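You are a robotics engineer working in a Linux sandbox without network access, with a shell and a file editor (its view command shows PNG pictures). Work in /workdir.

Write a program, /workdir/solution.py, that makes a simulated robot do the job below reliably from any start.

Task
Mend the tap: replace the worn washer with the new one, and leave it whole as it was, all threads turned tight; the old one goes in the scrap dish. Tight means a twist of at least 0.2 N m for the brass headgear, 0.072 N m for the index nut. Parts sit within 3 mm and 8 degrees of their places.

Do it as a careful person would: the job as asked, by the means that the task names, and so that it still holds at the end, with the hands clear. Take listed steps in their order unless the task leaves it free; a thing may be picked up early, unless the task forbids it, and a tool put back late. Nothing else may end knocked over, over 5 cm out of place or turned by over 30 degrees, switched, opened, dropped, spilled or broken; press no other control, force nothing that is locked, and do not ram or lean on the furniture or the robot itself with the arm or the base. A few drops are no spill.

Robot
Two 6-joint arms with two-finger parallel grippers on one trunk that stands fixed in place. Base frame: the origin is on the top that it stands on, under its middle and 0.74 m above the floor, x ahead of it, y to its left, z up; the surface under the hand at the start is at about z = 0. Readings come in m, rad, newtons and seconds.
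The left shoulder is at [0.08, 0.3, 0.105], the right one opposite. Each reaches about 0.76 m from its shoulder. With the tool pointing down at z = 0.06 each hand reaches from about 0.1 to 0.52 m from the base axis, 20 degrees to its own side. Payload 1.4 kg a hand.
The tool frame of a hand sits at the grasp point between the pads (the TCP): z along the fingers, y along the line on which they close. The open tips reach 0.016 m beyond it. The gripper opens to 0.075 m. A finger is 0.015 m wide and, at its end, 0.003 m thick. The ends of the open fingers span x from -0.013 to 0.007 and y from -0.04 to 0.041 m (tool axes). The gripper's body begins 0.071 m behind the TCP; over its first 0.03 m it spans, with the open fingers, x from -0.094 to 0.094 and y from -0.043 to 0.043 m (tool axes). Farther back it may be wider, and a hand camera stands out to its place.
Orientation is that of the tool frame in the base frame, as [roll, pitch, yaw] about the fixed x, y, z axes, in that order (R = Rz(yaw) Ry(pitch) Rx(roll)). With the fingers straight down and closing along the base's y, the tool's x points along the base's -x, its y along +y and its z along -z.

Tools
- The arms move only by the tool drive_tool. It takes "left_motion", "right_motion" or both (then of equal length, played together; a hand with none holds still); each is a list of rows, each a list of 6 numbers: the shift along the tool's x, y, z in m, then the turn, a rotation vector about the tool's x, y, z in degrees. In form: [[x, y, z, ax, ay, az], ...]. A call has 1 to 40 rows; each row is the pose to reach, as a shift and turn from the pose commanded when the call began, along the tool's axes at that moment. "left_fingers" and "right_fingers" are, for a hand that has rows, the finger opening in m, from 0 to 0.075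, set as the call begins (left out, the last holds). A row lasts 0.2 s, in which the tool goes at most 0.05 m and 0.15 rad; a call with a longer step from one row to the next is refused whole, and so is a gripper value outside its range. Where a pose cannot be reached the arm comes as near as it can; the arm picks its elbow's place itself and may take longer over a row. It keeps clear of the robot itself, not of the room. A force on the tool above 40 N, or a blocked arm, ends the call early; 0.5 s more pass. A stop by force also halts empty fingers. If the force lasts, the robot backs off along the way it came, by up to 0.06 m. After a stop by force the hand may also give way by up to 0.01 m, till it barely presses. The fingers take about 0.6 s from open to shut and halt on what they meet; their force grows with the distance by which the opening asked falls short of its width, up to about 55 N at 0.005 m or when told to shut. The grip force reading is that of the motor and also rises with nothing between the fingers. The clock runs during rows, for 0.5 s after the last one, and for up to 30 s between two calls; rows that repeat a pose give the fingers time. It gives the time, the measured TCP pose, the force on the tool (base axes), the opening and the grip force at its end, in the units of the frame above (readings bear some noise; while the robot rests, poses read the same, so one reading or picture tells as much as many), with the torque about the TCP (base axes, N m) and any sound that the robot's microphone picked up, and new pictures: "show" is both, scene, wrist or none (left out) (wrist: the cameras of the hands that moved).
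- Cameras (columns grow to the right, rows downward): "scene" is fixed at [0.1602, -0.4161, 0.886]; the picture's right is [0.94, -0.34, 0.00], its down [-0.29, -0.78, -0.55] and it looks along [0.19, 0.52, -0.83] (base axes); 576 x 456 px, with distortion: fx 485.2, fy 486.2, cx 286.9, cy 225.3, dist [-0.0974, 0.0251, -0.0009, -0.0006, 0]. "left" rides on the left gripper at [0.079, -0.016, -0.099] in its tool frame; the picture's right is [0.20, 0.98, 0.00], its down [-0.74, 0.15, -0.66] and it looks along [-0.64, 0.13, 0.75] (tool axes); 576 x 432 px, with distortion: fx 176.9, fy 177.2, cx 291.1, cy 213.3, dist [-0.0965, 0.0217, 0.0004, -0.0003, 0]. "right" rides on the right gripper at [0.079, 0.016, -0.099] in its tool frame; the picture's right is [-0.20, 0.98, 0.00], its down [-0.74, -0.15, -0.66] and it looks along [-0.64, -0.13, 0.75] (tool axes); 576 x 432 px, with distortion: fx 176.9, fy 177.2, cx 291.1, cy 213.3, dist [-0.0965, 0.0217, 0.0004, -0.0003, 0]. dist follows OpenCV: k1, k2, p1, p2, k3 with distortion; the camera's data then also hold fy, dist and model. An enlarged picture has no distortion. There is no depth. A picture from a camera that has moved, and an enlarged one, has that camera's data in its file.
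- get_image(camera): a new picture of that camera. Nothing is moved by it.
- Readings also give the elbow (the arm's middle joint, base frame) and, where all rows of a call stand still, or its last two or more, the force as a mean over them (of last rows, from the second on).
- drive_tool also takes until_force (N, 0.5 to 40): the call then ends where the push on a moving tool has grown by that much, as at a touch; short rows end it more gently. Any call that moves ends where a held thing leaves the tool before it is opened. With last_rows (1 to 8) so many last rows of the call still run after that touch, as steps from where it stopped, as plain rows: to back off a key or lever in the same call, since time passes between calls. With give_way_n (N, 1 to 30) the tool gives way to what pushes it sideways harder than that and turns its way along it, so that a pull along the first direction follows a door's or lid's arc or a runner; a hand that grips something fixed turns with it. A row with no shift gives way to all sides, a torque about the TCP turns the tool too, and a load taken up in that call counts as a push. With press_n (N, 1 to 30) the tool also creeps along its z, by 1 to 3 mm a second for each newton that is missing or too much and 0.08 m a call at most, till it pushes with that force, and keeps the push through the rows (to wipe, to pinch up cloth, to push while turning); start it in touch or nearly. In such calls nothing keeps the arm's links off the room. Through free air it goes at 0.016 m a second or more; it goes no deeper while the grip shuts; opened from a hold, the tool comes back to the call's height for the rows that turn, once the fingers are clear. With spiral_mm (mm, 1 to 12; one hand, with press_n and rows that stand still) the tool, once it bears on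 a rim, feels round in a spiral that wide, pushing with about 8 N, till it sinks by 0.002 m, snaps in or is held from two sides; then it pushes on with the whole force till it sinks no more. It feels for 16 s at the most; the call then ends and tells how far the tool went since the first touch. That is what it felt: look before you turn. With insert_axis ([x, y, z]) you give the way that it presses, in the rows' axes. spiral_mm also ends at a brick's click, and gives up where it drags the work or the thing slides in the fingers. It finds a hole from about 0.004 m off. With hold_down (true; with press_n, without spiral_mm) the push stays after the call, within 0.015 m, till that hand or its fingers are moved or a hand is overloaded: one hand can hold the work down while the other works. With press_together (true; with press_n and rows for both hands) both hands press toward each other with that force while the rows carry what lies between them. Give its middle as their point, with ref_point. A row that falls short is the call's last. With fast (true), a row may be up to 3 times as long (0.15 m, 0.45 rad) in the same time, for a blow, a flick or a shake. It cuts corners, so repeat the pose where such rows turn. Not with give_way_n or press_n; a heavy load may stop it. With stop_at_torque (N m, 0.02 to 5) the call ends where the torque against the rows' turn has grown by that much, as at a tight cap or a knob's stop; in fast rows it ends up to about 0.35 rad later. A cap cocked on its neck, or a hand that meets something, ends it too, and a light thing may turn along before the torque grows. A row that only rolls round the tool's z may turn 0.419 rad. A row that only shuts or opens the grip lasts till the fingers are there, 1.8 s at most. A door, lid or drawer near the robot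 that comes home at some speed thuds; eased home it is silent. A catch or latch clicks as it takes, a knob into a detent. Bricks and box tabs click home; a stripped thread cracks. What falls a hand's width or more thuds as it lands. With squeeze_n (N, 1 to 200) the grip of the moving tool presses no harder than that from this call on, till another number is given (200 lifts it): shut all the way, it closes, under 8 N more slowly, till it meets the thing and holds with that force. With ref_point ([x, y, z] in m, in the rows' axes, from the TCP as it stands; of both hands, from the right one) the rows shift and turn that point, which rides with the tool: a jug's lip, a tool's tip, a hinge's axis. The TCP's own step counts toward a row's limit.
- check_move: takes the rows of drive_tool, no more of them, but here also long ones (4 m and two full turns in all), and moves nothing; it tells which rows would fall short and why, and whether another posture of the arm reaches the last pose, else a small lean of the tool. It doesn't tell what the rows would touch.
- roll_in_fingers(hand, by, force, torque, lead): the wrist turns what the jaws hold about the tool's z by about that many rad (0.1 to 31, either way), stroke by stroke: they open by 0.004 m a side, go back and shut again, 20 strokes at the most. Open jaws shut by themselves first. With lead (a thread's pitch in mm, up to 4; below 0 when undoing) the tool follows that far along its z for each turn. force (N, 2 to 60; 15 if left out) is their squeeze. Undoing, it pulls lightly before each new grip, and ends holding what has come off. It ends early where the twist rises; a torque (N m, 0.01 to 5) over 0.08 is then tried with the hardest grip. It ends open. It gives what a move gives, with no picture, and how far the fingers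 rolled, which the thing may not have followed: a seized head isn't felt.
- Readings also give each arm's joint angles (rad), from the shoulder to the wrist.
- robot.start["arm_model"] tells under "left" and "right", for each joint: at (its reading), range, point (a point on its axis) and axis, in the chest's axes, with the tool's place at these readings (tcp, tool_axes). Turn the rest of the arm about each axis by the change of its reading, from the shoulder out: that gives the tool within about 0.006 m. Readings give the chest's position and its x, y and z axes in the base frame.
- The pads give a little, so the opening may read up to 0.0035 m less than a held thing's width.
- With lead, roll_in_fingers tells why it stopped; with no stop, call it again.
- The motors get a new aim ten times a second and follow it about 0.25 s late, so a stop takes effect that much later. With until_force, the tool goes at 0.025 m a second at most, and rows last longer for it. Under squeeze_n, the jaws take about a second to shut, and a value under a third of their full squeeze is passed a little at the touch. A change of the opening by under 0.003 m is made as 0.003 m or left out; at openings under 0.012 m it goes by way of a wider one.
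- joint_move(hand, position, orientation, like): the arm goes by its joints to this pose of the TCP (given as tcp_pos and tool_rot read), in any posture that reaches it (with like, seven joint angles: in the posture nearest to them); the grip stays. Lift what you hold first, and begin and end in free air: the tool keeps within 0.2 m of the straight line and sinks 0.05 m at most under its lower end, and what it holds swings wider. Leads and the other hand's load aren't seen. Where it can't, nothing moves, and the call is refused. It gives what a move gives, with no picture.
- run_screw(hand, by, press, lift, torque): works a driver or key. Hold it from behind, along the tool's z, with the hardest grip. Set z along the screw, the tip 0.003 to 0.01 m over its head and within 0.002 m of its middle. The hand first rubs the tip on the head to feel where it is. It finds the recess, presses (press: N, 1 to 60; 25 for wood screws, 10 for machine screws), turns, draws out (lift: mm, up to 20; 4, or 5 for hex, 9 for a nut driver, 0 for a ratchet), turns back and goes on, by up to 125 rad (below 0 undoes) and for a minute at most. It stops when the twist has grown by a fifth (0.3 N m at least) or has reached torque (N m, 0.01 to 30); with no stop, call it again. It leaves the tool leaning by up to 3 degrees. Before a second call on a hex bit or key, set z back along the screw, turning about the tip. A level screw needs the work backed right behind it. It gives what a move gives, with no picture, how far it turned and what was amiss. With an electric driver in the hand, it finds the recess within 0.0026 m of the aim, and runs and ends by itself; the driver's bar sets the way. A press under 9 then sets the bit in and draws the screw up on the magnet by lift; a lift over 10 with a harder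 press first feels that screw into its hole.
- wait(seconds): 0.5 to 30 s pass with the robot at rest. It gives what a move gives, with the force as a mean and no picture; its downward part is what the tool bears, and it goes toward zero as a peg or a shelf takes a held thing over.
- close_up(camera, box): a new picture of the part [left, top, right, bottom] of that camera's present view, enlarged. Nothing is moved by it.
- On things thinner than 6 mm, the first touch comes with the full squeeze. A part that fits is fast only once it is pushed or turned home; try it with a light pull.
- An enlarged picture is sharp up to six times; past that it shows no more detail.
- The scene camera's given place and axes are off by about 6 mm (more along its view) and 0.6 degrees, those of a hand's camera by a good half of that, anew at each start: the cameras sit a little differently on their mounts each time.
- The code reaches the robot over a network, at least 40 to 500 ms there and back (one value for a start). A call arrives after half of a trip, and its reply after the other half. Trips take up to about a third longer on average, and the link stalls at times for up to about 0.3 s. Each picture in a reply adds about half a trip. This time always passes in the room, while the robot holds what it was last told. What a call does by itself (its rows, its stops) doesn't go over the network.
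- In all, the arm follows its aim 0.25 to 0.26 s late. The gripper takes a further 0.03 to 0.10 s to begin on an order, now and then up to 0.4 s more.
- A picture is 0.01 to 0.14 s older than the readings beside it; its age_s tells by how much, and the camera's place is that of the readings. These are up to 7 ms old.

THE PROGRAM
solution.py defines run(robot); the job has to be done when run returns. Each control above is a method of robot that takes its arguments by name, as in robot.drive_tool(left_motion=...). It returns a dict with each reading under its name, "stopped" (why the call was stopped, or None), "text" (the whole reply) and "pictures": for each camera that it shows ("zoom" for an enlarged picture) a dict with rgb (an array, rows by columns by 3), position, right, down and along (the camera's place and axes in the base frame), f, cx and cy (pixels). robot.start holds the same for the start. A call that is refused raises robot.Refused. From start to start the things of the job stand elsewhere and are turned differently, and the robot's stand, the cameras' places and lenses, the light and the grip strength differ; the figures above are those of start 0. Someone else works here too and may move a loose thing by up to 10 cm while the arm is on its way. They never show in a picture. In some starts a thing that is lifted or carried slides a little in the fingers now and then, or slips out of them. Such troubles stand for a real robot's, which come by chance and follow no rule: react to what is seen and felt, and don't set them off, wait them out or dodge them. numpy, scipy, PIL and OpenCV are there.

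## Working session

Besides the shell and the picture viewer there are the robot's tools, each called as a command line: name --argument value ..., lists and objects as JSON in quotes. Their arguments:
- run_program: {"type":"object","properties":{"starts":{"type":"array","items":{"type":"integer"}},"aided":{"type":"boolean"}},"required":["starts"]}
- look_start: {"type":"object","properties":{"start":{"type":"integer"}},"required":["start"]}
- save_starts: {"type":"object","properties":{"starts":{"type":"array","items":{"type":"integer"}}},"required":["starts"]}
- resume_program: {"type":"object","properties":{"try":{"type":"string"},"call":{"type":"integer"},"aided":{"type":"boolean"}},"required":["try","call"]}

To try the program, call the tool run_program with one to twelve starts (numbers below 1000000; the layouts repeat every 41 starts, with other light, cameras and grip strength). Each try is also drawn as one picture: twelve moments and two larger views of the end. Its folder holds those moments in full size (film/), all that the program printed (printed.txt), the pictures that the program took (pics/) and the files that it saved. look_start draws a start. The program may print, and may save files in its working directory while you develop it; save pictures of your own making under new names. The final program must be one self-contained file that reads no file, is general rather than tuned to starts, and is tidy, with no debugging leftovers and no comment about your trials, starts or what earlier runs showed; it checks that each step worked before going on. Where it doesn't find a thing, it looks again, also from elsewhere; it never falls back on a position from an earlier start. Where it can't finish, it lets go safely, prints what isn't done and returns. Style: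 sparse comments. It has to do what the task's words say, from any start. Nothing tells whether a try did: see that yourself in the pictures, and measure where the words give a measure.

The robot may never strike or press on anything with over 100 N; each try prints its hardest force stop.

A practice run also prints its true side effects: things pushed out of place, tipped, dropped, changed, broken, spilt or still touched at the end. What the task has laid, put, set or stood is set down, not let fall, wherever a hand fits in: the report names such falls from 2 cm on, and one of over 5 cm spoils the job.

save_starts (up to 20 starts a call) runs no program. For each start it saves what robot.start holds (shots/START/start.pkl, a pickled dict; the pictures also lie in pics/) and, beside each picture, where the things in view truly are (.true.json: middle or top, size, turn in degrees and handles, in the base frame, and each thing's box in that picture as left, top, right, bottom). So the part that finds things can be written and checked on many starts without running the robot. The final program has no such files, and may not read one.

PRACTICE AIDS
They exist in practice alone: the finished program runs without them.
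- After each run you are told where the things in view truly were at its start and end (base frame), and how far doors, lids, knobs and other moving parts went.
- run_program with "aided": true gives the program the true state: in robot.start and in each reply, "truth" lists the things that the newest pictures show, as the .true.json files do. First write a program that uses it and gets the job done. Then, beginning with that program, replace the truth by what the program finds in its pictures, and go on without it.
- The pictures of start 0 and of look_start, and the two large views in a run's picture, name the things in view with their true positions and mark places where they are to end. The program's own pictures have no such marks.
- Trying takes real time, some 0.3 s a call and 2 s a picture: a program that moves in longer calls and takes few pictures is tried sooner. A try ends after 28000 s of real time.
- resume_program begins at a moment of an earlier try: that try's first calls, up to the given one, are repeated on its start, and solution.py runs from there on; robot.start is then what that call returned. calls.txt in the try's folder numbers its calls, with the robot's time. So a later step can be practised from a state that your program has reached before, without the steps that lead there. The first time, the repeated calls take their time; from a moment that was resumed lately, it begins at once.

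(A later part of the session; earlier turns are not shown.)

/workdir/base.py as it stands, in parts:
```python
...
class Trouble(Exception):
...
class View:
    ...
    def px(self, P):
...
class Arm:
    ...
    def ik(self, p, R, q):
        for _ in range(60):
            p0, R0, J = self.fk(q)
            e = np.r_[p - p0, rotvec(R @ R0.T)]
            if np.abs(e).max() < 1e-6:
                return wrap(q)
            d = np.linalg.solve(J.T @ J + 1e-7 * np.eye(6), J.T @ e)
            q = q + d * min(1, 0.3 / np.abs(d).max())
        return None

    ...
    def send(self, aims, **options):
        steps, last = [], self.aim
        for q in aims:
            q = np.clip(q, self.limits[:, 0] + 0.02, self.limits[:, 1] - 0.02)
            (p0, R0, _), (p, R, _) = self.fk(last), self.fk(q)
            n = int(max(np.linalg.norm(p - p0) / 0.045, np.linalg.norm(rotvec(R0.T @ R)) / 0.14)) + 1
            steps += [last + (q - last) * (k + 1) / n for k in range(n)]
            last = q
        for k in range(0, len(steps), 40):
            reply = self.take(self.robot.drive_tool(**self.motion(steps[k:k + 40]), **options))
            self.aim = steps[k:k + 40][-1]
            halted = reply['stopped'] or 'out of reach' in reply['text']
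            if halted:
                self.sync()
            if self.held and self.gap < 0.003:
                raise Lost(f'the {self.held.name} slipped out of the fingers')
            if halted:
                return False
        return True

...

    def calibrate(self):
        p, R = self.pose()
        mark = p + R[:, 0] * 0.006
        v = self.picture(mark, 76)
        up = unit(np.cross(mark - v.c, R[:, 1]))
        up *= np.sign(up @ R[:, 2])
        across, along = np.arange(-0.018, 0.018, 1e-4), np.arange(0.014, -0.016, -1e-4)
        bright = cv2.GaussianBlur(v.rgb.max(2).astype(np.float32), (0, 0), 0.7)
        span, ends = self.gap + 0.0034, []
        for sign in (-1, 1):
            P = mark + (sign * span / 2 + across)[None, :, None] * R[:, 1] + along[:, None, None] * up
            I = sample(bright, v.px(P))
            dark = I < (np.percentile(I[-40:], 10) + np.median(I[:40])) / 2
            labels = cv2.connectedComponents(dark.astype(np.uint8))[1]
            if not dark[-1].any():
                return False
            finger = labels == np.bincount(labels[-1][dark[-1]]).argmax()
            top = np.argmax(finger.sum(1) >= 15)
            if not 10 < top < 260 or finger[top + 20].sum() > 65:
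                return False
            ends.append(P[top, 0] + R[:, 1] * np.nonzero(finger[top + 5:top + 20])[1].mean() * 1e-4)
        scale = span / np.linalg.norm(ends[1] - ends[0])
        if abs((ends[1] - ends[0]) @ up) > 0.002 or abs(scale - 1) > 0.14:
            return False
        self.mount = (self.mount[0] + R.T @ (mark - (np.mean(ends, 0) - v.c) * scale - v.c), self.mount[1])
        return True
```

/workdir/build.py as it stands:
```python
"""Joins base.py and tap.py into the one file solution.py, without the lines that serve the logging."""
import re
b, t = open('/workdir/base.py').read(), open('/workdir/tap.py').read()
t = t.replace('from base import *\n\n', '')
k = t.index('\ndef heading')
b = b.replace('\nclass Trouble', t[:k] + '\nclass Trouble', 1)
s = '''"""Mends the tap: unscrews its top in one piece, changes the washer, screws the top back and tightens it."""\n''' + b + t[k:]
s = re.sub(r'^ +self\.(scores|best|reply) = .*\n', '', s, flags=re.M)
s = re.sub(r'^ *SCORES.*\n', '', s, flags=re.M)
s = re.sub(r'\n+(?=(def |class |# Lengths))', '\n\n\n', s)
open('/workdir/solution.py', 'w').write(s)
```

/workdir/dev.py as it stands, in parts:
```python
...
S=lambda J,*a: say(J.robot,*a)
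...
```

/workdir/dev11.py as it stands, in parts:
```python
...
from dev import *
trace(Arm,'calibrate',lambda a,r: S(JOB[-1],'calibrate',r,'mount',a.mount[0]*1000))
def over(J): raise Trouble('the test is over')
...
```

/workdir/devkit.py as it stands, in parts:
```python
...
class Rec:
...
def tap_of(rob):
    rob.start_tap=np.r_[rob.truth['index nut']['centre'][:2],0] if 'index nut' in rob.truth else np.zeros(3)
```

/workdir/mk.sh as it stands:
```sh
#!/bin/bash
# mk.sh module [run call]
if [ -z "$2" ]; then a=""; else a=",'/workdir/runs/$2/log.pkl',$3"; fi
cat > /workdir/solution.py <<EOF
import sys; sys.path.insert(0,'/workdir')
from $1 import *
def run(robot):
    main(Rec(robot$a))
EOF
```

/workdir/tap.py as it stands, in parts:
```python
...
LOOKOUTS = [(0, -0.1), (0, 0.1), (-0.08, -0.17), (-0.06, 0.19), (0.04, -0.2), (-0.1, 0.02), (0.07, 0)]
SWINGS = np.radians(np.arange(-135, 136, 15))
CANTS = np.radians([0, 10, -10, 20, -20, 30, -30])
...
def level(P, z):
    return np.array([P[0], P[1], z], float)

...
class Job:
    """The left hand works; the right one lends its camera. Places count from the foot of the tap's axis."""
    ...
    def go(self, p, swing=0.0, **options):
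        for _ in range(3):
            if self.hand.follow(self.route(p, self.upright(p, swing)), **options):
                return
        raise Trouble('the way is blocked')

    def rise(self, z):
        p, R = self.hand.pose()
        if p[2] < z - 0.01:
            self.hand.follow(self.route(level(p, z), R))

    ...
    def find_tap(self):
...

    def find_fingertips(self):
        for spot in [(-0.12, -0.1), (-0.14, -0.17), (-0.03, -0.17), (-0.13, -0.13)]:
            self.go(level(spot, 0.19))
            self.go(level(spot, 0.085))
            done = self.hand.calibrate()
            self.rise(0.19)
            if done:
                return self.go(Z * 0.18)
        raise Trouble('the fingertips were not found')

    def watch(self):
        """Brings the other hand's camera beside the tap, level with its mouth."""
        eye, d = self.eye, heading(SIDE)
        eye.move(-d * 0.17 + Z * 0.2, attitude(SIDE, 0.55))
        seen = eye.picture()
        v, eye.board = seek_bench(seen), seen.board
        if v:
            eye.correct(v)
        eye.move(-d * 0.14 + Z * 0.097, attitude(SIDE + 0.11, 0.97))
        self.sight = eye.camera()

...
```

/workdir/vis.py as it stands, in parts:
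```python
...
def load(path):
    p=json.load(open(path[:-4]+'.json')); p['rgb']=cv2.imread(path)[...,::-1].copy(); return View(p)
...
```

```bash
cd /workdir && cat > t30.py <<'EOF'
import sys,glob,os,pickle
from devkit import *
from tap import *
import base
def head(path,n=40):
    out=[]
    with open(path,'rb') as f:
        try:
            while len(out)<n: out.append(pickle.load(f))
        except EOFError: pass
    return out
import devkit; devkit.records=head
def cal(path):
    rob=Rec(None,path,quiet=True); J=Job(rob); m0=J.hand.mount[0].copy()
    J.find_tap(); J.find_fingertips()
    return J,m0,rob
if __name__=='__main__':
  for d in sorted(glob.glob('runs/04[2-8]_*')+glob.glob('runs/05[014]_*')):
    if not os.path.exists(d+'/log.pkl'): continue
    try: J,m0,rob=cal(d+'/log.pkl')
    except BaseException as e: print(d,'skip',str(e)[:40]); continue
    L=[l for l in open(d+'/dev.txt') if ' turn p' in l or ' grip True' in l][:2]
    P=[np.array(l.split('[')[1].split(']')[0].split(),float) for l in L]
    print(d[5:],'n',rob.n,'dmount',(J.hand.mount[0]-m0)*1000,'push',(P[1]-P[0])[:2] if len(P)==2 else '', L[0].split('gap')[1].split()[0] if L else '')
EOF
python t30.py
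```

```text
042_start101 n 11 dmount [-2.1 -1.2  5.8] push [ 0.1 -0.5] 18.6
042_start102 n 11 dmount [-4.8  0.5  0.8] push [-0.1  1.1] 18.9
042_start103 n 11 dmount [-0.2 -2.1  3.8] push [-1.2  1. ] 18.8
042_start104 n 11 dmount [-2.7 -0.1  2.5] push [-0.3  1. ] 18.6
042_start105 n 11 dmount [ 1.3  2.1 -0.2] push [-0.3  0. ] 18.8
042_start106 n 11 dmount [ 7.4 -0.8 -4.4] push [0.3 0.1] 18.6
043_start20 n 11 dmount [-3.1  1.1 -0.2] push  
044_start26 n 11 dmount [ 7.5  3.1 -3.1] push  
046_start107 n 11 dmount [ 2.2 -2.4 -4.6] push [-1.5  0.5] 18.6
046_start108 n 11 dmount [-0.7  1.2  2. ] push [-1.2 -0.1] 18.6
046_start123 n 11 dmount [-1.4 -1.8  5.2] push [ 0.4 -0.9] 18.7
046_start124 n 11 dmount [-4.3  3.4  2.7] push [0.  0.6] 18.6
047_start125 n 11 dmount [-1.8 -3.  -0.3] push [0.7 0.6] 18.8
047_start126 n 11 dmount [ 1.6 -0.2 -3.5] push [-1.1  0.2] 19.0
047_start127 n 11 dmount [-2.1 -1.2  3. ] push [-1.4  0.5] 18.8
047_start128 n 11 dmount [ 1.  -3.4  7.9] push [0.2 0. ] 18.7
047_start129 n 11 dmount [-0.1  1.1  2.8] push [0.  0.3] 19.0
047_start130 n 11 dmount [-0.3 -0.3 -1.2] push [1.5 0.7] 18.9
048_start131 n 11 dmount [-0.1  3.4  1.8] push [-108.2  -18.9] 6.6
048_start132 n 15 dmount [-3.   2.3  5.1] push [0.  0.2] 18.8
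048_start133 n 11 dmount [ 7.1  1.  -2.5] push [-0.4 -0.6] 18.7
048_start134 n 11 dmount [-2.7  0.5  6.1] push  6.6
048_start135 n 26 dmount [-6.3 -1.6  2.4] push [-50.5 146.7] 6.7
050_start132 n 15 dmount [-3.   2.3  5.1] push [0.3 0.6] 18.8
050_start135 n 26 dmount [-6.3 -1.6  2.4] push [-0.9  2.7] 18.6
050_start136 n 11 dmount [-0.9 -1.8  1.7] push [-0.3  0.3] 18.9
050_start137 n 11 dmount [4.1 1.3 0.1] push [0.  1.5] 18.8
050_start138 n 11 dmount [ 5.5  0.9 -3.6] push [-3.8  3. ] 18.9
050_start139 n 11 dmount [-3.4  1.3 -3.1] push [-1.9  1.2] 19.0
051_start140 n 11 dmount [-4.2 -1.6  4.9] push [1.2 0. ] 18.6
051_start141 n 11 dmount [-2.3 -1.  -0.8] push [1.5 0.3] 19.0
051_start142 n 11 dmount [ 3.3 -4.9 -0.2] push [1.  0.6] 18.7
051_start143 n 11 dmount [-6.2  0.2  4.9] push [ 1.  -0.5] 18.8
051_start144 n 11 dmount [ 0.2 -1.9  2.2] push [-0.7  0.7] 18.9
054_start39 n 11 dmount [ 5.6  1.5 -1.5] push [-2.1 -8.5] 18.1
```

```bash
cd /workdir && cat > t31.py <<'EOF'
from t30 import *
import inspect,textwrap
src=textwrap.dedent(inspect.getsource(base.Arm.calibrate))
src=src.replace("ends.append(","DBG.append((I.copy(),finger.copy(),top,v)); ends.append(").replace("    if abs((ends[1]","    print('scale',round(scale,3),'skew',round((ends[1]-ends[0])@up*1000,2),'span',round(span*1000,1)); ENDS[:]=ends\n    if abs((ends[1]")
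DBG=[];ENDS=[]
ns=dict(vars(base),DBG=DBG,ENDS=ENDS); exec(src,ns); base.Arm.calibrate=ns['calibrate']
rows=[]
for d in sys.argv[1:]:
    DBG.clear(); print(d,end=' '); J,m0,rob=cal(f'runs/{d}/log.pkl')
    v=DBG[-1][3]; im=v.rgb[...,::-1].copy()
    for e in ENDS: cv2.circle(im,tuple(int(a) for a in v.px(e)),2,(0,0,255),-1)
    T=[cv2.resize(im,(400,300))]
    for I,f,top,_ in DBG[-2:]:
        g=np.dstack([np.uint8(I)]*3); g[f&~(cv2.erode(np.uint8(f),np.ones((3,3)))>0)]=(0,255,255); g[top,::4]=(0,0,255); T.append(g[:300,:360])
    rows.append(np.hstack(T))
cv2.imwrite('views/cal.png',np.vstack(rows))
EOF
python t31.py 054_start39 050_start138 042_start106 051_start143
```

```text
054_start39 scale 1.031 skew 1.1 span 78.4
050_start138 scale 1.044 skew -0.2 span 78.4
042_start106 scale 1.057 skew -0.1 span 78.4
051_start143 scale 0.945 skew -0.0 span 78.6
```

View /workdir/views/cal.png

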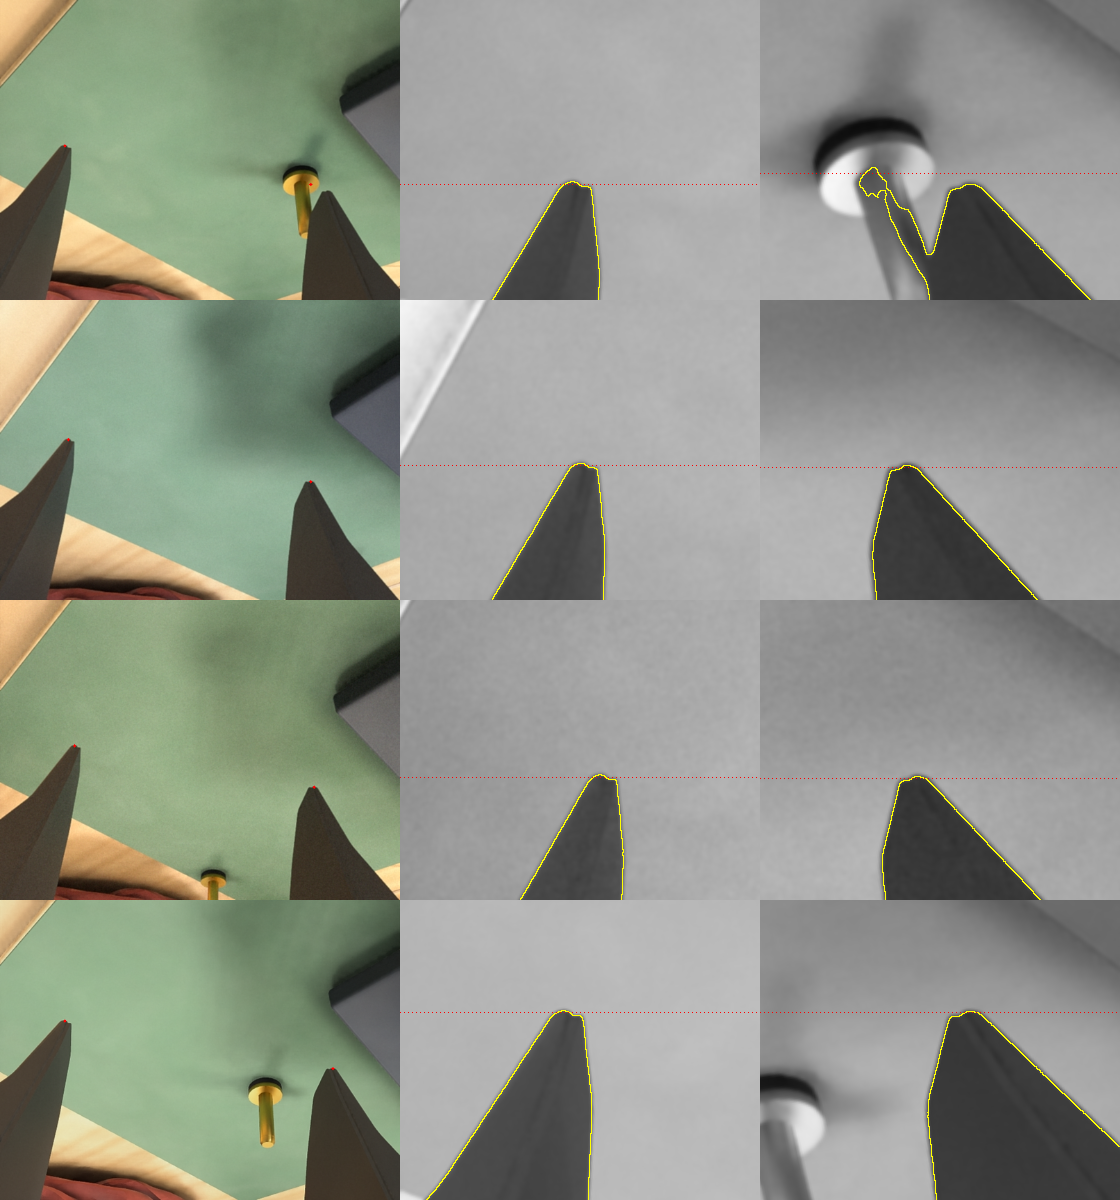

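```bash
cd /workdir && cp tap.py tap_v9.py && cp base.py base_v9.py && python - <<'EOF'
b=open('base.py').read()
i=b.index('    def calibrate(self):')
head,tail=b[:i],b[i:]
tail=tail.replace('''    def calibrate(self):
''','''    def measure_mount(self):
        """The camera's place on the tool, from where the open fingertips show; None if their outline isn't clean."""
''').replace('return False','return None')
old='''            if not 10 < top < 260 or finger[top + 20].sum() > 65:
                return None
'''
new='''            forks = (np.diff(finger[top + 8:top + 50].astype(int), axis=1) > 0).sum(1) > 1
            if not 10 < top < 260 or finger[top + 20].sum() > 65 or forks.sum() > 3:
                return None
'''
assert old in tail
tail=tail.replace(old,new)
old='''        self.mount = (self.mount[0] + R.T @ (mark - (np.mean(ends, 0) - v.c) * scale - v.c), self.mount[1])
        return True
'''
new='''        return self.mount[0] + R.T @ (mark - (np.mean(ends, 0) - v.c) * scale - v.c)
'''
assert old in tail
open('base.py','w').write(head+tail.replace(old,new))
t=open('tap.py').read()
i,j=t.index('    def find_fingertips(self):'),t.index('    def watch(self):')
t=t[:i]+'''    def find_fingertips(self):
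        """Measures the fingertips against different backgrounds, till two results agree."""
        hand, found = self.hand, []
        self.go(level(BACKDROPS[0], 0.19))
        for spot in BACKDROPS:
            self.go(level(spot, 0.085))
            mount = hand.measure_mount()
            if mount is None:
                continue
            alike = [other for other in found if np.linalg.norm(other - mount) < 0.0015]
            if alike:
                hand.mount = (np.mean([mount, *alike], 0), hand.mount[1])
                self.rise(0.19)
                return self.go(Z * 0.18)
            found.append(mount)
        raise Trouble('the fingertips were not found')

'''+t[j:]
t=t.replace("SWINGS = np.radians(","BACKDROPS = [(-0.12, -0.1), (-0.095, -0.11), (-0.13, -0.13), (-0.07, -0.13), (-0.03, -0.17), (-0.11, -0.17), (-0.03, -0.12)]\nSWINGS = np.radians(",1)
open('tap.py','w').write(t)
EOF
cat > dev12.py <<'EOF'
"""Measures the mount at every backdrop."""
import dev
from dev import *
def main(rob):
    tap_of(rob); J=Job(rob); J.find_tap(); m0=J.hand.mount[0]; out=[]
    J.go(level(BACKDROPS[0],0.19))
    for spot in BACKDROPS:
        J.go(level(spot,0.085)); m=J.hand.measure_mount()
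        out.append('-' if m is None else str((m-m0)*1000))
    J.rise(0.19)
    S(J,'tap',np.round(rob.start_tap[:2]*1000),*out)
EOF
./mk.sh dev12
```

```text
(no output)
```

run_program --starts '[39,80,142,135,138,144,27]' --aided true

```text
start 39: the program ran to its end; ended at 30 s after 22 calls; force stops 0; side effects: none; picture: runs/055_start39/film.png
truly, at the start (base frame, m): new washer middle [0.303, 0.082, 0.029], turned 28.0 degrees; brass headgear middle [0.325, 0.2, 0.1], turned -90.0 degrees; chrome shroud middle [0.325, 0.2, 0.086], turned -90.0 degrees; cross handle middle [0.325, 0.2, 0.121], turned -90.0 degrees; marker ring middle [0.325, 0.2, 0.129], turned -90.0 degrees; index nut middle [0.325, 0.2, 0.139], turned -90.0 degrees; tap scrap top [0.325, 0.375, 0.013], turned -90.0 degrees; red shorts middle [0.362, -0.195, 0.033], its own corners (two of the hem, then the upper outer ends) [[0.313, -0.184, 0.001], [0.319, -0.302, 0.001], [0.428, -0.314, 0.004], [0.454, -0.166, 0.003]], the middle of its top edge [0.383, -0.271, 0.001], 18% lying open; scrap dish middle [0.325, 0.375, 0.02], turned -90.0 degrees; spare tap body middle [0.308, 0.2, 0.039], turned -90.0 degrees; tap mending board middle [0.295, 0.2, 0.005], turned -90.0 degrees; tap leaflet middle [0.607, 0.248, 0.133], turned -87.0 degrees; tea towel middle [0.672, -0.161, 0.191], its own corners [[0.806, -0.15, 0.088], [0.561, -0.15, 0.066], [0.543, -0.172, 0.082], [0.783, -0.166, 0.065]], 10% lying open; teal t-shirt middle [0.369, 0.625, 0.035], its own corners (two of the hem, then the upper outer ends) [[0.288, 0.63, 0.002], [0.364, 0.648, 0.001], [0.385, 0.527, 0.001], [0.308, 0.698, 0.003]], the middle of its top edge [0.461, 0.572, 0.002], 17%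 lying open; tea towel middle [0.734, -0.159, -0.104], its own corners [[0.877, -0.149, -0.205], [0.611, -0.146, -0.229], [0.592, -0.165, -0.205], [0.863, -0.168, -0.225]], 10% lying open
truly, at the end (base frame, m): new washer middle [0.303, 0.082, 0.029], turned 28.0 degrees; chrome shroud middle [0.325, 0.2, 0.086], turned -90.0 degrees; cross handle middle [0.325, 0.2, 0.121], turned -90.0 degrees; marker ring middle [0.325, 0.2, 0.129], turned -90.0 degrees; index nut middle [0.325, 0.2, 0.139], turned -90.0 degrees; tap scrap top [0.325, 0.375, 0.013], turned -90.0 degrees; spare tap body middle [0.308, 0.2, 0.039], turned -90.0 degrees; red shorts middle [0.362, -0.195, 0.033], its own corners (two of the hem, then the upper outer ends) [[0.313, -0.184, 0.001], [0.319, -0.302, 0.001], [0.428, -0.314, 0.004], [0.454, -0.166, 0.003]], the middle of its top edge [0.383, -0.271, 0.001], 18% lying open; tap mending board middle [0.295, 0.2, 0.005], turned -90.0 degrees; tea towel middle [0.672, -0.161, 0.191], its own corners [[0.806, -0.15, 0.088], [0.561, -0.15, 0.066], [0.543, -0.172, 0.082], [0.783, -0.166, 0.065]], 10% lying open; scrap dish middle [0.325, 0.375, 0.02], turned -90.0 degrees; tap leaflet middle [0.607, 0.248, 0.133], turned -87.0 degrees

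start 80: the program ran to its end; ended at 34 s after 22 calls; force stops 0; side effects: none; picture: runs/055_start80/film.png
truly, at the start (base frame, m): new washer middle [0.303, 0.082, 0.029], turned 28.0 degrees; brass headgear middle [0.325, 0.2, 0.1], turned -90.0 degrees; chrome shroud middle [0.325, 0.2, 0.086], turned -90.0 degrees; cross handle middle [0.325, 0.2, 0.121], turned -90.0 degrees; marker ring middle [0.325, 0.2, 0.129], turned -90.0 degrees; index nut middle [0.325, 0.2, 0.139], turned -90.0 degrees; tap scrap top [0.325, 0.375, 0.013], turned -90.0 degrees; red shorts middle [0.362, -0.195, 0.033], its own corners (two of the hem, then the upper outer ends) [[0.313, -0.184, 0.001], [0.319, -0.302, 0.001], [0.428, -0.314, 0.004], [0.454, -0.166, 0.003]], the middle of its top edge [0.383, -0.271, 0.001], 18% lying open; scrap dish middle [0.325, 0.375, 0.02], turned -90.0 degrees; spare tap body middle [0.308, 0.2, 0.039], turned -90.0 degrees; tap mending board middle [0.295, 0.2, 0.005], turned -90.0 degrees; tap leaflet middle [0.607, 0.248, 0.133], turned -87.0 degrees; tea towel middle [0.672, -0.161, 0.191], its own corners [[0.806, -0.15, 0.088], [0.561, -0.15, 0.066], [0.543, -0.172, 0.082], [0.783, -0.166, 0.065]], 10% lying open; teal t-shirt middle [0.369, 0.625, 0.035], its own corners (two of the hem, then the upper outer ends) [[0.288, 0.63, 0.002], [0.364, 0.648, 0.001], [0.385, 0.527, 0.001], [0.308, 0.698, 0.003]], the middle of its top edge [0.461, 0.572, 0.002], 17% lying open; tea towel middle [0.734, -0.159, -0.104], its own corners [[0.877, -0.149, -0.205], [0.611, -0.146, -0.229], [0.592, -0.165, -0.205], [0.863, -0.168, -0.225]], 10% lying open
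truly, at the end (base frame, m): new washer middle [0.303, 0.082, 0.029], turned 28.0 degrees; brass headgear middle [0.325, 0.2, 0.1], turned -90.0 degrees; chrome shroud middle [0.325, 0.2, 0.086], turned -90.0 degrees; cross handle middle [0.325, 0.2, 0.121], turned -90.0 degrees; marker ring middle [0.325, 0.2, 0.129], turned -90.0 degrees; index nut middle [0.325, 0.2, 0.139], turned -90.0 degrees; tap scrap top [0.325, 0.375, 0.013], turned -90.0 degrees; spare tap body middle [0.308, 0.2, 0.039], turned -90.0 degrees; red shorts middle [0.362, -0.195, 0.033], its own corners (two of the hem, then the upper outer ends) [[0.313, -0.184, 0.001], [0.319, -0.302, 0.001], [0.428, -0.314, 0.004], [0.454, -0.166, 0.003]], the middle of its top edge [0.383, -0.271, 0.001], 18% lying open; tap mending board middle [0.295, 0.2, 0.005], turned -90.0 degrees; tea towel middle [0.672, -0.161, 0.191], its own corners [[0.806, -0.15, 0.088], [0.561, -0.15, 0.066], [0.543, -0.172, 0.082], [0.783, -0.166, 0.065]], 10% lying open; scrap dish middle [0.325, 0.375, 0.02], turned -90.0 degrees; tap leaflet middle [0.607, 0.248, 0.133], turned -87.0 degrees

start 142: the program ran to its end; ended at 38 s after 22 calls; force stops 0; side effects: none; picture: runs/055_start142/film.png
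truly, at the start (base frame, m): new washer middle [0.362, -0.121, 0.029], turned -72.0 degrees; chrome shroud middle [0.325, 0.1, 0.086], turned -90.0 degrees; cross handle middle [0.325, 0.1, 0.121], turned -90.0 degrees; marker ring middle [0.325, 0.1, 0.129], turned -90.0 degrees; index nut middle [0.325, 0.1, 0.139], turned -90.0 degrees; tap scrap top [0.325, 0.275, 0.013], turned -90.0 degrees; red shorts middle [0.362, -0.295, 0.033], its own corners (two of the hem, then the upper outer ends) [[0.313, -0.284, 0.001], [0.319, -0.402, 0.001], [0.428, -0.414, 0.004], [0.454, -0.266, 0.003]], the middle of its top edge [0.383, -0.371, 0.001], 18% lying open; scrap dish middle [0.325, 0.275, 0.02], turned -90.0 degrees; spare tap body middle [0.308, 0.1, 0.039], turned -90.0 degrees; teal t-shirt middle [0.369, 0.525, 0.035], its own corners (two of the hem, then the upper outer ends) [[0.288, 0.53, 0.002], [0.364, 0.548, 0.001], [0.385, 0.427, 0.001], [0.308, 0.598, 0.003]], the middle of its top edge [0.461, 0.472, 0.002], 17% lying open; tap mending board middle [0.295, 0.1, 0.005], turned -90.0 degrees; tap leaflet middle [0.61, 0.109, 0.133], turned -91.0 degrees; tea towel middle [0.672, -0.261, 0.191], its own corners [[0.806, -0.25, 0.088], [0.561, -0.25, 0.066], [0.543, -0.272, 0.082], [0.783, -0.266, 0.065]], 10% lying open; tea towel middle [0.734, -0.259, -0.104], its own corners [[0.877, -0.249, -0.205], [0.611, -0.246, -0.229], [0.592, -0.265, -0.205], [0.863, -0.268, -0.225]], 10% lying open
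truly, at the end (base frame, m): new washer middle [0.362, -0.121, 0.029], turned -72.0 degrees; brass headgear middle [0.325, 0.1, 0.1], turned -90.0 degrees; chrome shroud middle [0.325, 0.1, 0.086], turned -90.0 degrees; cross handle middle [0.325, 0.1, 0.121], turned -90.0 degrees; marker ring middle [0.325, 0.1, 0.129], turned -90.0 degrees; index nut middle [0.325, 0.1, 0.139], turned -90.0 degrees; tap scrap top [0.325, 0.275, 0.013], turned -90.0 degrees; spare tap body middle [0.308, 0.1, 0.039], turned -90.0 degrees; red shorts middle [0.362, -0.295, 0.033], its own corners (two of the hem, then the upper outer ends) [[0.313, -0.284, 0.001], [0.319, -0.402, 0.001], [0.428, -0.414, 0.004], [0.454, -0.266, 0.003]], the middle of its top edge [0.383, -0.371, 0.001], 18% lying open; tap mending board middle [0.295, 0.1, 0.005], turned -90.0 degrees; tea towel middle [0.672, -0.261, 0.191], its own corners [[0.806, -0.25, 0.088], [0.561, -0.25, 0.066], [0.543, -0.272, 0.082], [0.783, -0.266, 0.065]], 10% lying open; tap leaflet middle [0.61, 0.109, 0.133], turned -91.0 degrees; scrap dish middle [0.325, 0.275, 0.02], turned -90.0 degrees

start 135: the program ran to its end; ended at 49 s after 37 calls; force stops 0; side effects: none; picture: runs/055_start135/film.png
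truly, at the start (base frame, m): new washer middle [0.389, -0.137, 0.029], turned -11.0 degrees; chrome shroud middle [0.375, 0.1, 0.086], turned -90.0 degrees; cross handle middle [0.375, 0.1, 0.121], turned -90.0 degrees; index nut middle [0.375, 0.1, 0.139], turned -90.0 degrees; tap scrap top [0.375, 0.275, 0.013], turned -90.0 degrees; red shorts middle [0.411, -0.294, 0.033], its own corners (two of the hem, then the upper outer ends) [[0.363, -0.284, 0.001], [0.369, -0.402, 0.001], [0.478, -0.414, 0.005], [0.504, -0.266, 0.003]], the middle of its top edge [0.433, -0.371, 0.001], 18% lying open; scrap dish middle [0.375, 0.275, 0.02], turned -90.0 degrees; spare tap body middle [0.358, 0.1, 0.039], turned -90.0 degrees; tap mending board middle [0.345, 0.1, 0.005], turned -90.0 degrees; teal t-shirt middle [0.419, 0.525, 0.035], its own corners (two of the hem, then the upper outer ends) [[0.338, 0.53, 0.002], [0.414, 0.548, 0.001], [0.435, 0.427, 0.001], [0.358, 0.598, 0.003]], the middle of its top edge [0.511, 0.472, 0.002], 17% lying open; tea towel middle [0.722, -0.261, 0.191], its own corners [[0.856, -0.25, 0.088], [0.611, -0.25, 0.066], [0.593, -0.272, 0.082], [0.833, -0.266, 0.065]], 10% lying open; tap leaflet middle [0.669, 0.058, 0.133], turned -86.0 degrees; tea towel middle [0.784, -0.259, -0.104], its own corners [[0.927, -0.249, -0.205], [0.661, -0.246, -0.229], [0.642, -0.265, -0.205], [0.913, -0.268, -0.225]], 10% lying open
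truly, at the end (base frame, m): new washer middle [0.389, -0.137, 0.029], turned -11.0 degrees; chrome shroud middle [0.375, 0.1, 0.086], turned -90.0 degrees; cross handle middle [0.375, 0.1, 0.121], turned -90.0 degrees; marker ring middle [0.375, 0.1, 0.129], turned -90.0 degrees; index nut middle [0.375, 0.1, 0.139], turned -90.0 degrees; tap scrap top [0.375, 0.275, 0.013], turned -90.0 degrees; spare tap body middle [0.358, 0.1, 0.039], turned -90.0 degrees; tap mending board middle [0.345, 0.1, 0.005], turned -90.0 degrees; red shorts middle [0.411, -0.294, 0.033], its own corners (two of the hem, then the upper outer ends) [[0.363, -0.284, 0.001], [0.369, -0.402, 0.001], [0.478, -0.414, 0.004], [0.504, -0.266, 0.003]], the middle of its top edge [0.433, -0.371, 0.001], 18% lying open; scrap dish middle [0.375, 0.275, 0.02], turned -90.0 degrees; tap leaflet middle [0.669, 0.058, 0.133], turned -86.0 degrees

start 138: the program ran to its end; ended at 32 s after 22 calls; force stops 0; side effects: none; picture: runs/055_start138/film.png
truly, at the start (base frame, m): new washer middle [0.416, -0.012, 0.029], turned -141.0 degrees; brass headgear middle [0.325, 0.15, 0.1], turned -90.0 degrees; chrome shroud middle [0.325, 0.15, 0.086], turned -90.0 degrees; cross handle middle [0.325, 0.15, 0.121], turned -90.0 degrees; marker ring middle [0.325, 0.15, 0.129], turned -90.0 degrees; index nut middle [0.325, 0.15, 0.139], turned -90.0 degrees; tap scrap top [0.325, 0.325, 0.013], turned -90.0 degrees; red shorts middle [0.362, -0.245, 0.033], its own corners (two of the hem, then the upper outer ends) [[0.313, -0.234, 0.001], [0.319, -0.352, 0.001], [0.428, -0.364, 0.004], [0.454, -0.216, 0.003]], the middle of its top edge [0.383, -0.321, 0.001],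 18% lying open; scrap dish middle [0.325, 0.325, 0.02], turned -90.0 degrees; spare tap body middle [0.308, 0.15, 0.039], turned -90.0 degrees; tap mending board middle [0.295, 0.15, 0.005], turned -90.0 degrees; tap leaflet middle [0.625, 0.166, 0.133], turned -79.0 degrees; teal t-shirt middle [0.369, 0.575, 0.035], its own corners (two of the hem, then the upper outer ends) [[0.288, 0.58, 0.002], [0.364, 0.598, 0.001], [0.385, 0.477, 0.001], [0.308, 0.648, 0.003]], the middle of its top edge [0.461, 0.522, 0.002], 17% lying open; tea towel middle [0.676, -0.202, 0.191], its own corners [[0.814, -0.198, 0.087], [0.566, -0.188, 0.065], [0.539, -0.213, 0.082], [0.79, -0.211, 0.064]], 9% lying open; tea towel middle [0.737, -0.202, -0.104], its own corners [[0.884, -0.193, -0.208], [0.611, -0.184, -0.23], [0.591, -0.207, -0.205], [0.87, -0.213, -0.224]], 11% lying open
truly, at the end (base frame, m): new washer middle [0.416, -0.012, 0.029], turned -141.0 degrees; brass headgear middle [0.325, 0.15, 0.1], turned -90.0 degrees; chrome shroud middle [0.325, 0.15, 0.086], turned -90.0 degrees; cross handle middle [0.325, 0.15, 0.121], turned -90.0 degrees; marker ring middle [0.325, 0.15, 0.129], turned -90.0 degrees; index nut middle [0.325, 0.15, 0.139], turned -90.0 degrees; tap scrap top [0.325, 0.325, 0.013], turned -90.0 degrees; red shorts middle [0.362, -0.245, 0.033], its own corners (two of the hem, then the upper outer ends) [[0.313, -0.234, 0.001], [0.319, -0.352, 0.001], [0.428, -0.364, 0.004], [0.454, -0.216, 0.003]], the middle of its top edge [0.383, -0.321, 0.001], 18% lying open; spare tap body middle [0.308, 0.15, 0.039], turned -90.0 degrees; tap mending board middle [0.295, 0.15, 0.005], turned -90.0 degrees; tea towel middle [0.676, -0.202, 0.191],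 its own corners [[0.814, -0.198, 0.087], [0.566, -0.188, 0.065], [0.539, -0.213, 0.082], [0.79, -0.211, 0.064]], 9% lying open; scrap dish middle [0.325, 0.325, 0.02], turned -90.0 degrees; tap leaflet middle [0.625, 0.166, 0.133], turned -79.0 degrees

start 144: the program ran to its end; ended at 29 s after 22 calls; force stops 0; side effects: none; picture: runs/055_start144/film.png
truly, at the start (base frame, m): new washer middle [0.299, 0.02, 0.029], turned 32.0 degrees; brass headgear middle [0.375, 0.2, 0.1], turned -90.0 degrees; chrome shroud middle [0.375, 0.2, 0.086], turned -90.0 degrees; cross handle middle [0.375, 0.2, 0.121], turned -90.0 degrees; marker ring middle [0.375, 0.2, 0.129], turned -90.0 degrees; index nut middle [0.375, 0.2, 0.139], turned -90.0 degrees; tap scrap top [0.375, 0.375, 0.013], turned -90.0 degrees; red shorts middle [0.412, -0.195, 0.033], its own corners (two of the hem, then the upper outer ends) [[0.363, -0.184, 0.001], [0.369, -0.302, 0.001], [0.478, -0.314, 0.004], [0.504, -0.166, 0.003]], the middle of its top edge [0.433, -0.271, 0.001], 18% lying open; spare tap body middle [0.358, 0.2, 0.039], turned -90.0 degrees; scrap dish middle [0.375, 0.375, 0.02], turned -90.0 degrees; tap mending board middle [0.345, 0.2, 0.005], turned -90.0 degrees; tap leaflet middle [0.645, 0.179, 0.133], turned -88.0 degrees; teal t-shirt middle [0.419, 0.625, 0.035], its own corners (two of the hem, then the upper outer ends) [[0.338, 0.63, 0.002], [0.414, 0.648, 0.001], [0.435, 0.527, 0.001], [0.358, 0.698, 0.003]], the middle of its top edge [0.511, 0.572, 0.002], 17% lying open; tea towel middle [0.722, -0.161, 0.191], its own corners [[0.856, -0.15, 0.088], [0.611, -0.15, 0.066], [0.593, -0.172, 0.082], [0.833, -0.166, 0.065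]], 10% lying open
truly, at the end (base frame, m): new washer middle [0.299, 0.02, 0.029], turned 32.0 degrees; chrome shroud middle [0.375, 0.2, 0.086], turned -90.0 degrees; cross handle middle [0.375, 0.2, 0.121], turned -90.0 degrees; marker ring middle [0.375, 0.2, 0.129], turned -90.0 degrees; index nut middle [0.375, 0.2, 0.139], turned -90.0 degrees; tap scrap top [0.375, 0.375, 0.013], turned -90.0 degrees; spare tap body middle [0.358, 0.2, 0.039], turned -90.0 degrees; red shorts middle [0.412, -0.195, 0.033], its own corners (two of the hem, then the upper outer ends) [[0.363, -0.184, 0.001], [0.369, -0.302, 0.001], [0.478, -0.314, 0.004], [0.504, -0.166, 0.003]], the middle of its top edge [0.433, -0.271, 0.001], 18% lying open; tap mending board middle [0.345, 0.2, 0.005], turned -90.0 degrees; tap leaflet middle [0.645, 0.179, 0.133], turned -88.0 degrees; scrap dish middle [0.375, 0.375, 0.02], turned -90.0 degrees; tea towel middle [0.722, -0.161, 0.191], its own corners [[0.856, -0.15, 0.088], [0.611, -0.15, 0.066], [0.593, -0.172, 0.082], [0.833, -0.166, 0.065]], 10% lying open

start 27: the program ran to its end; ended at 32 s after 22 calls; force stops 0; side effects: none; picture: runs/055_start27/film.png
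truly, at the start (base frame, m): new washer middle [0.337, 0.038, 0.029], turned 15.0 degrees; brass headgear middle [0.325, 0.15, 0.1], turned -90.0 degrees; chrome shroud middle [0.325, 0.15, 0.086], turned -90.0 degrees; cross handle middle [0.325, 0.15, 0.121], turned -90.0 degrees; index nut middle [0.325, 0.15, 0.139], turned -90.0 degrees; tap scrap top [0.325, 0.325, 0.013], turned -90.0 degrees; red shorts middle [0.362, -0.245, 0.033], its own corners (two of the hem, then the upper outer ends) [[0.313, -0.234, 0.001], [0.319, -0.352, 0.001], [0.428, -0.364, 0.004], [0.454, -0.216, 0.003]], the middle of its top edge [0.383, -0.321, 0.001], 18% lying open; scrap dish middle [0.325, 0.325, 0.02], turned -90.0 degrees; spare tap body middle [0.308, 0.15, 0.039], turned -90.0 degrees; tap mending board middle [0.295, 0.15, 0.005], turned -90.0 degrees; tap leaflet middle [0.606, 0.219, 0.133], turned -91.0 degrees; tea towel middle [0.672, -0.211, 0.191], its own corners [[0.806, -0.2, 0.088], [0.561, -0.2, 0.066], [0.543, -0.222, 0.082], [0.783, -0.216, 0.065]], 10% lying open; teal t-shirt middle [0.369, 0.575, 0.035], its own corners (two of the hem, then the upper outer ends) [[0.288, 0.58, 0.002], [0.364, 0.598, 0.001], [0.385, 0.477, 0.001], [0.308, 0.648, 0.003]], the middle of its top edge [0.461, 0.522, 0.002], 17% lying open; tea towel middle [0.734, -0.209, -0.104], its own corners [[0.877, -0.199, -0.205], [0.611, -0.196, -0.229], [0.592, -0.215, -0.205], [0.863, -0.218, -0.225]], 10% lying open
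truly, at the end (base frame, m): new washer middle [0.337, 0.038, 0.029], turned 15.0 degrees; brass headgear middle [0.325, 0.15, 0.1], turned -90.0 degrees; chrome shroud middle [0.325, 0.15, 0.086], turned -90.0 degrees; cross handle middle [0.325, 0.15, 0.121], turned -90.0 degrees; marker ring middle [0.325, 0.15, 0.129], turned -90.0 degrees; index nut middle [0.325, 0.15, 0.139], turned -90.0 degrees; tap scrap top [0.325, 0.325, 0.013], turned -90.0 degrees; red shorts middle [0.362, -0.245, 0.033], its own corners (two of the hem, then the upper outer ends) [[0.313, -0.234, 0.001], [0.319, -0.352, 0.001], [0.428, -0.364, 0.004], [0.454, -0.216, 0.003]], the middle of its top edge [0.383, -0.321, 0.001], 18% lying open; spare tap body middle [0.308, 0.15, 0.039], turned -90.0 degrees; tap mending board middle [0.295, 0.15, 0.005], turned -90.0 degrees; tea towel middle [0.672, -0.211, 0.191], its own corners [[0.806, -0.2, 0.088], [0.561, -0.2, 0.066], [0.543, -0.222, 0.082], [0.783, -0.216, 0.065]], 10% lying open; scrap dish middle [0.325, 0.325, 0.02], turned -90.0 degrees; tap leaflet middle [0.606, 0.219, 0.133], turned -91.0 degrees
```

```bash
cd /workdir && python build.py && for d in runs/055_*; do echo -n "${d#runs/055_} "; tail -1 $d/dev.txt | tr -s ' '; grep "##" $d/dev.txt | head -2; done; grep -c . /dev/null; for s in 34 35 36 37 38 40; do echo -n "$s "; awk '{printf "%s", ($4=="drive_tool")?".":($4=="get_image")?"G":($4=="close_up")?"z":($4=="check_move")?"c":"J"}' runs/053_start$s/calls.txt | sed 's/\.\.*/./g'; echo; done
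```

```text
start135 37 tap [375. 100.] [-6.3 -1.6 2.4] [-6.4 -1.6 2.4] [-6.4 -1.6 2.3] [-6.4 -1.6 2.3] [-6.3 -1.6 2.3] [-6.4 -1.6 2.3] [-6.4 -1.6 2.4]
start138 22 tap [325. 150.] [ 5.5 0.9 -3.6] [ 5.5 0.9 -3.6] [ 5.5 0.9 -3.7] [ 5.5 0.9 -3.6] [ 5.5 1. -3.5] [ 5.5 1. -3.5] [ 5.5 1. -3.6]
start142 22 tap [325. 100.] [ 3.3 -4.9 -0.2] [ 3.3 -4.8 -0.2] [ 3.3 -4.9 -0.2] [ 3.3 -4.8 -0.3] [ 3.3 -4.8 -0.3] [ 3.4 -4.8 -0.1] [ 3.3 -4.8 -0.3]
start144 22 tap [375. 200.] [ 0.2 -1.9 2.2] - [ 0.2 -1.9 2.2] [ 0.2 -1.9 2.2] [ 0.3 -1.8 2.3] [ 0.2 -1.8 2.3] [ 0.2 -1.9 2.1]
start27 22 tap [325. 150.] - - [-1.2 -0.2 2. ] [-1.2 -0.2 2. ] [-1.2 -0.1 2.1] [-1.2 -0.2 2.1] [-1.2 -0.2 2. ]
start39 22 tap [325. 200.] - [ 0.4 -0.3 7.4] [ 0.4 -0.3 7.4] [ 0.3 -0.3 7.5] [ 0.4 -0.3 7.4] [ 0.4 -0.2 7.5] [ 0.4 -0.3 7.4]
start80 22 tap [325. 200.] - [-0.4 1.3 -0.5] [-0.4 1.2 -0.5] [-0.4 1.3 -0.6] [-0.4 1.3 -0.5] [-0.4 1.3 -0.4] [-0.4 1.3 -0.5]
0
34 J.J.G.z.G.G.G.z.z.G.z.G.z.G.G.Gz.Gz.Gz.Gz.G.Gz.G.z.z.Gzz.Gz.Gz.G.z.z.zz.G.zz.z.z.z.z.G.Gz.
35 J.J.G.z.G.G.G.z.z.G.z.G.z.G.G.Gz.Gz.Gz.Gz.G.Gz.G.z.z.Gz.Gzz.Gz.G.G.z.G.z.z.zz.G.zz.z.z.z.z.G.Gz.
36 J.J.G.z.G.G.G.z.z.G.z.G.z.G.G.Gz.Gz.Gz.G.Gz.G.z.z.Gzz.Gz.Gz.G.z.z.zz.G.zz.z.z.z.z.G.Gz.
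37 J.J.G.z.G.G.G.z.z.G.z.G.z.G.G.Gz.Gz.Gz.Gz.G.Gz.G.z.z.Gzz.Gz.Gz.G.z.z.zz.G.zz.z.z.z.z.G.J.Gz.
38 J.J.GGG.GGG.G.z.G.G.G.z.z.G.z.G.z.G.G.Gz.Gz.Gz.G.Gz.G.z.z.Gzz.Gz.Gz.G.z.z.zz.G.zz.z.z.z.z.G.Gz.
40 J.J.G.z.G.G.G.z.z.G.z.G.z.G.G.Gz.Gz.Gz.Gz.G.Gz.G.z.z.Gzz.Gz.Gz.G.z.z.z.zz.G.zz.z.z.z.z.G.Gz.
```

```bash
cd /workdir && sed -i 's/np.linalg.norm(other - mount) < 0.0015/np.linalg.norm(other - mount) < 0.001/' tap.py && python build.py && cp solution.py solution_v10.py && diff solution_v9.py solution.py
```

```text
37a38
> BACKDROPS = [(-0.12, -0.1), (-0.095, -0.11), (-0.13, -0.13), (-0.07, -0.13), (-0.03, -0.17), (-0.11, -0.17), (-0.03, -0.12)]
508c509,510
<     def calibrate(self):
---
>     def measure_mount(self):
>         """The camera's place on the tool, from where the open fingertips show; None if their outline isn't clean."""
523c525
<                 return False
---
>                 return None
526,527c528,530
<             if not 10 < top < 260 or finger[top + 20].sum() > 65:
<                 return False
---
>             forks = (np.diff(finger[top + 8:top + 50].astype(int), axis=1) > 0).sum(1) > 1
>             if not 10 < top < 260 or finger[top + 20].sum() > 65 or forks.sum() > 3:
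>                 return None
531,533c534,535
<             return False
<         self.mount = (self.mount[0] + R.T @ (mark - (np.mean(ends, 0) - v.c) * scale - v.c), self.mount[1])
<         return True
---
>             return None
>         return self.mount[0] + R.T @ (mark - (np.mean(ends, 0) - v.c) * scale - v.c)
924,925c926,929
<         for spot in [(-0.12, -0.1), (-0.14, -0.17), (-0.03, -0.17), (-0.13, -0.13)]:
<             self.go(level(spot, 0.19))
---
>         """Measures the fingertips against different backgrounds, till two results agree."""
>         hand, found = self.hand, []
>         self.go(level(BACKDROPS[0], 0.19))
>         for spot in BACKDROPS:
927,929c931,937
<             done = self.hand.calibrate()
<             self.rise(0.19)
<             if done:
---
>             mount = hand.measure_mount()
>             if mount is None:
>                 continue
>             alike = [other for other in found if np.linalg.norm(other - mount) < 0.001]
>             if alike:
>                 hand.mount = (np.mean([mount, *alike], 0), hand.mount[1])
>                 self.rise(0.19)
930a939
>             found.append(mount)
```

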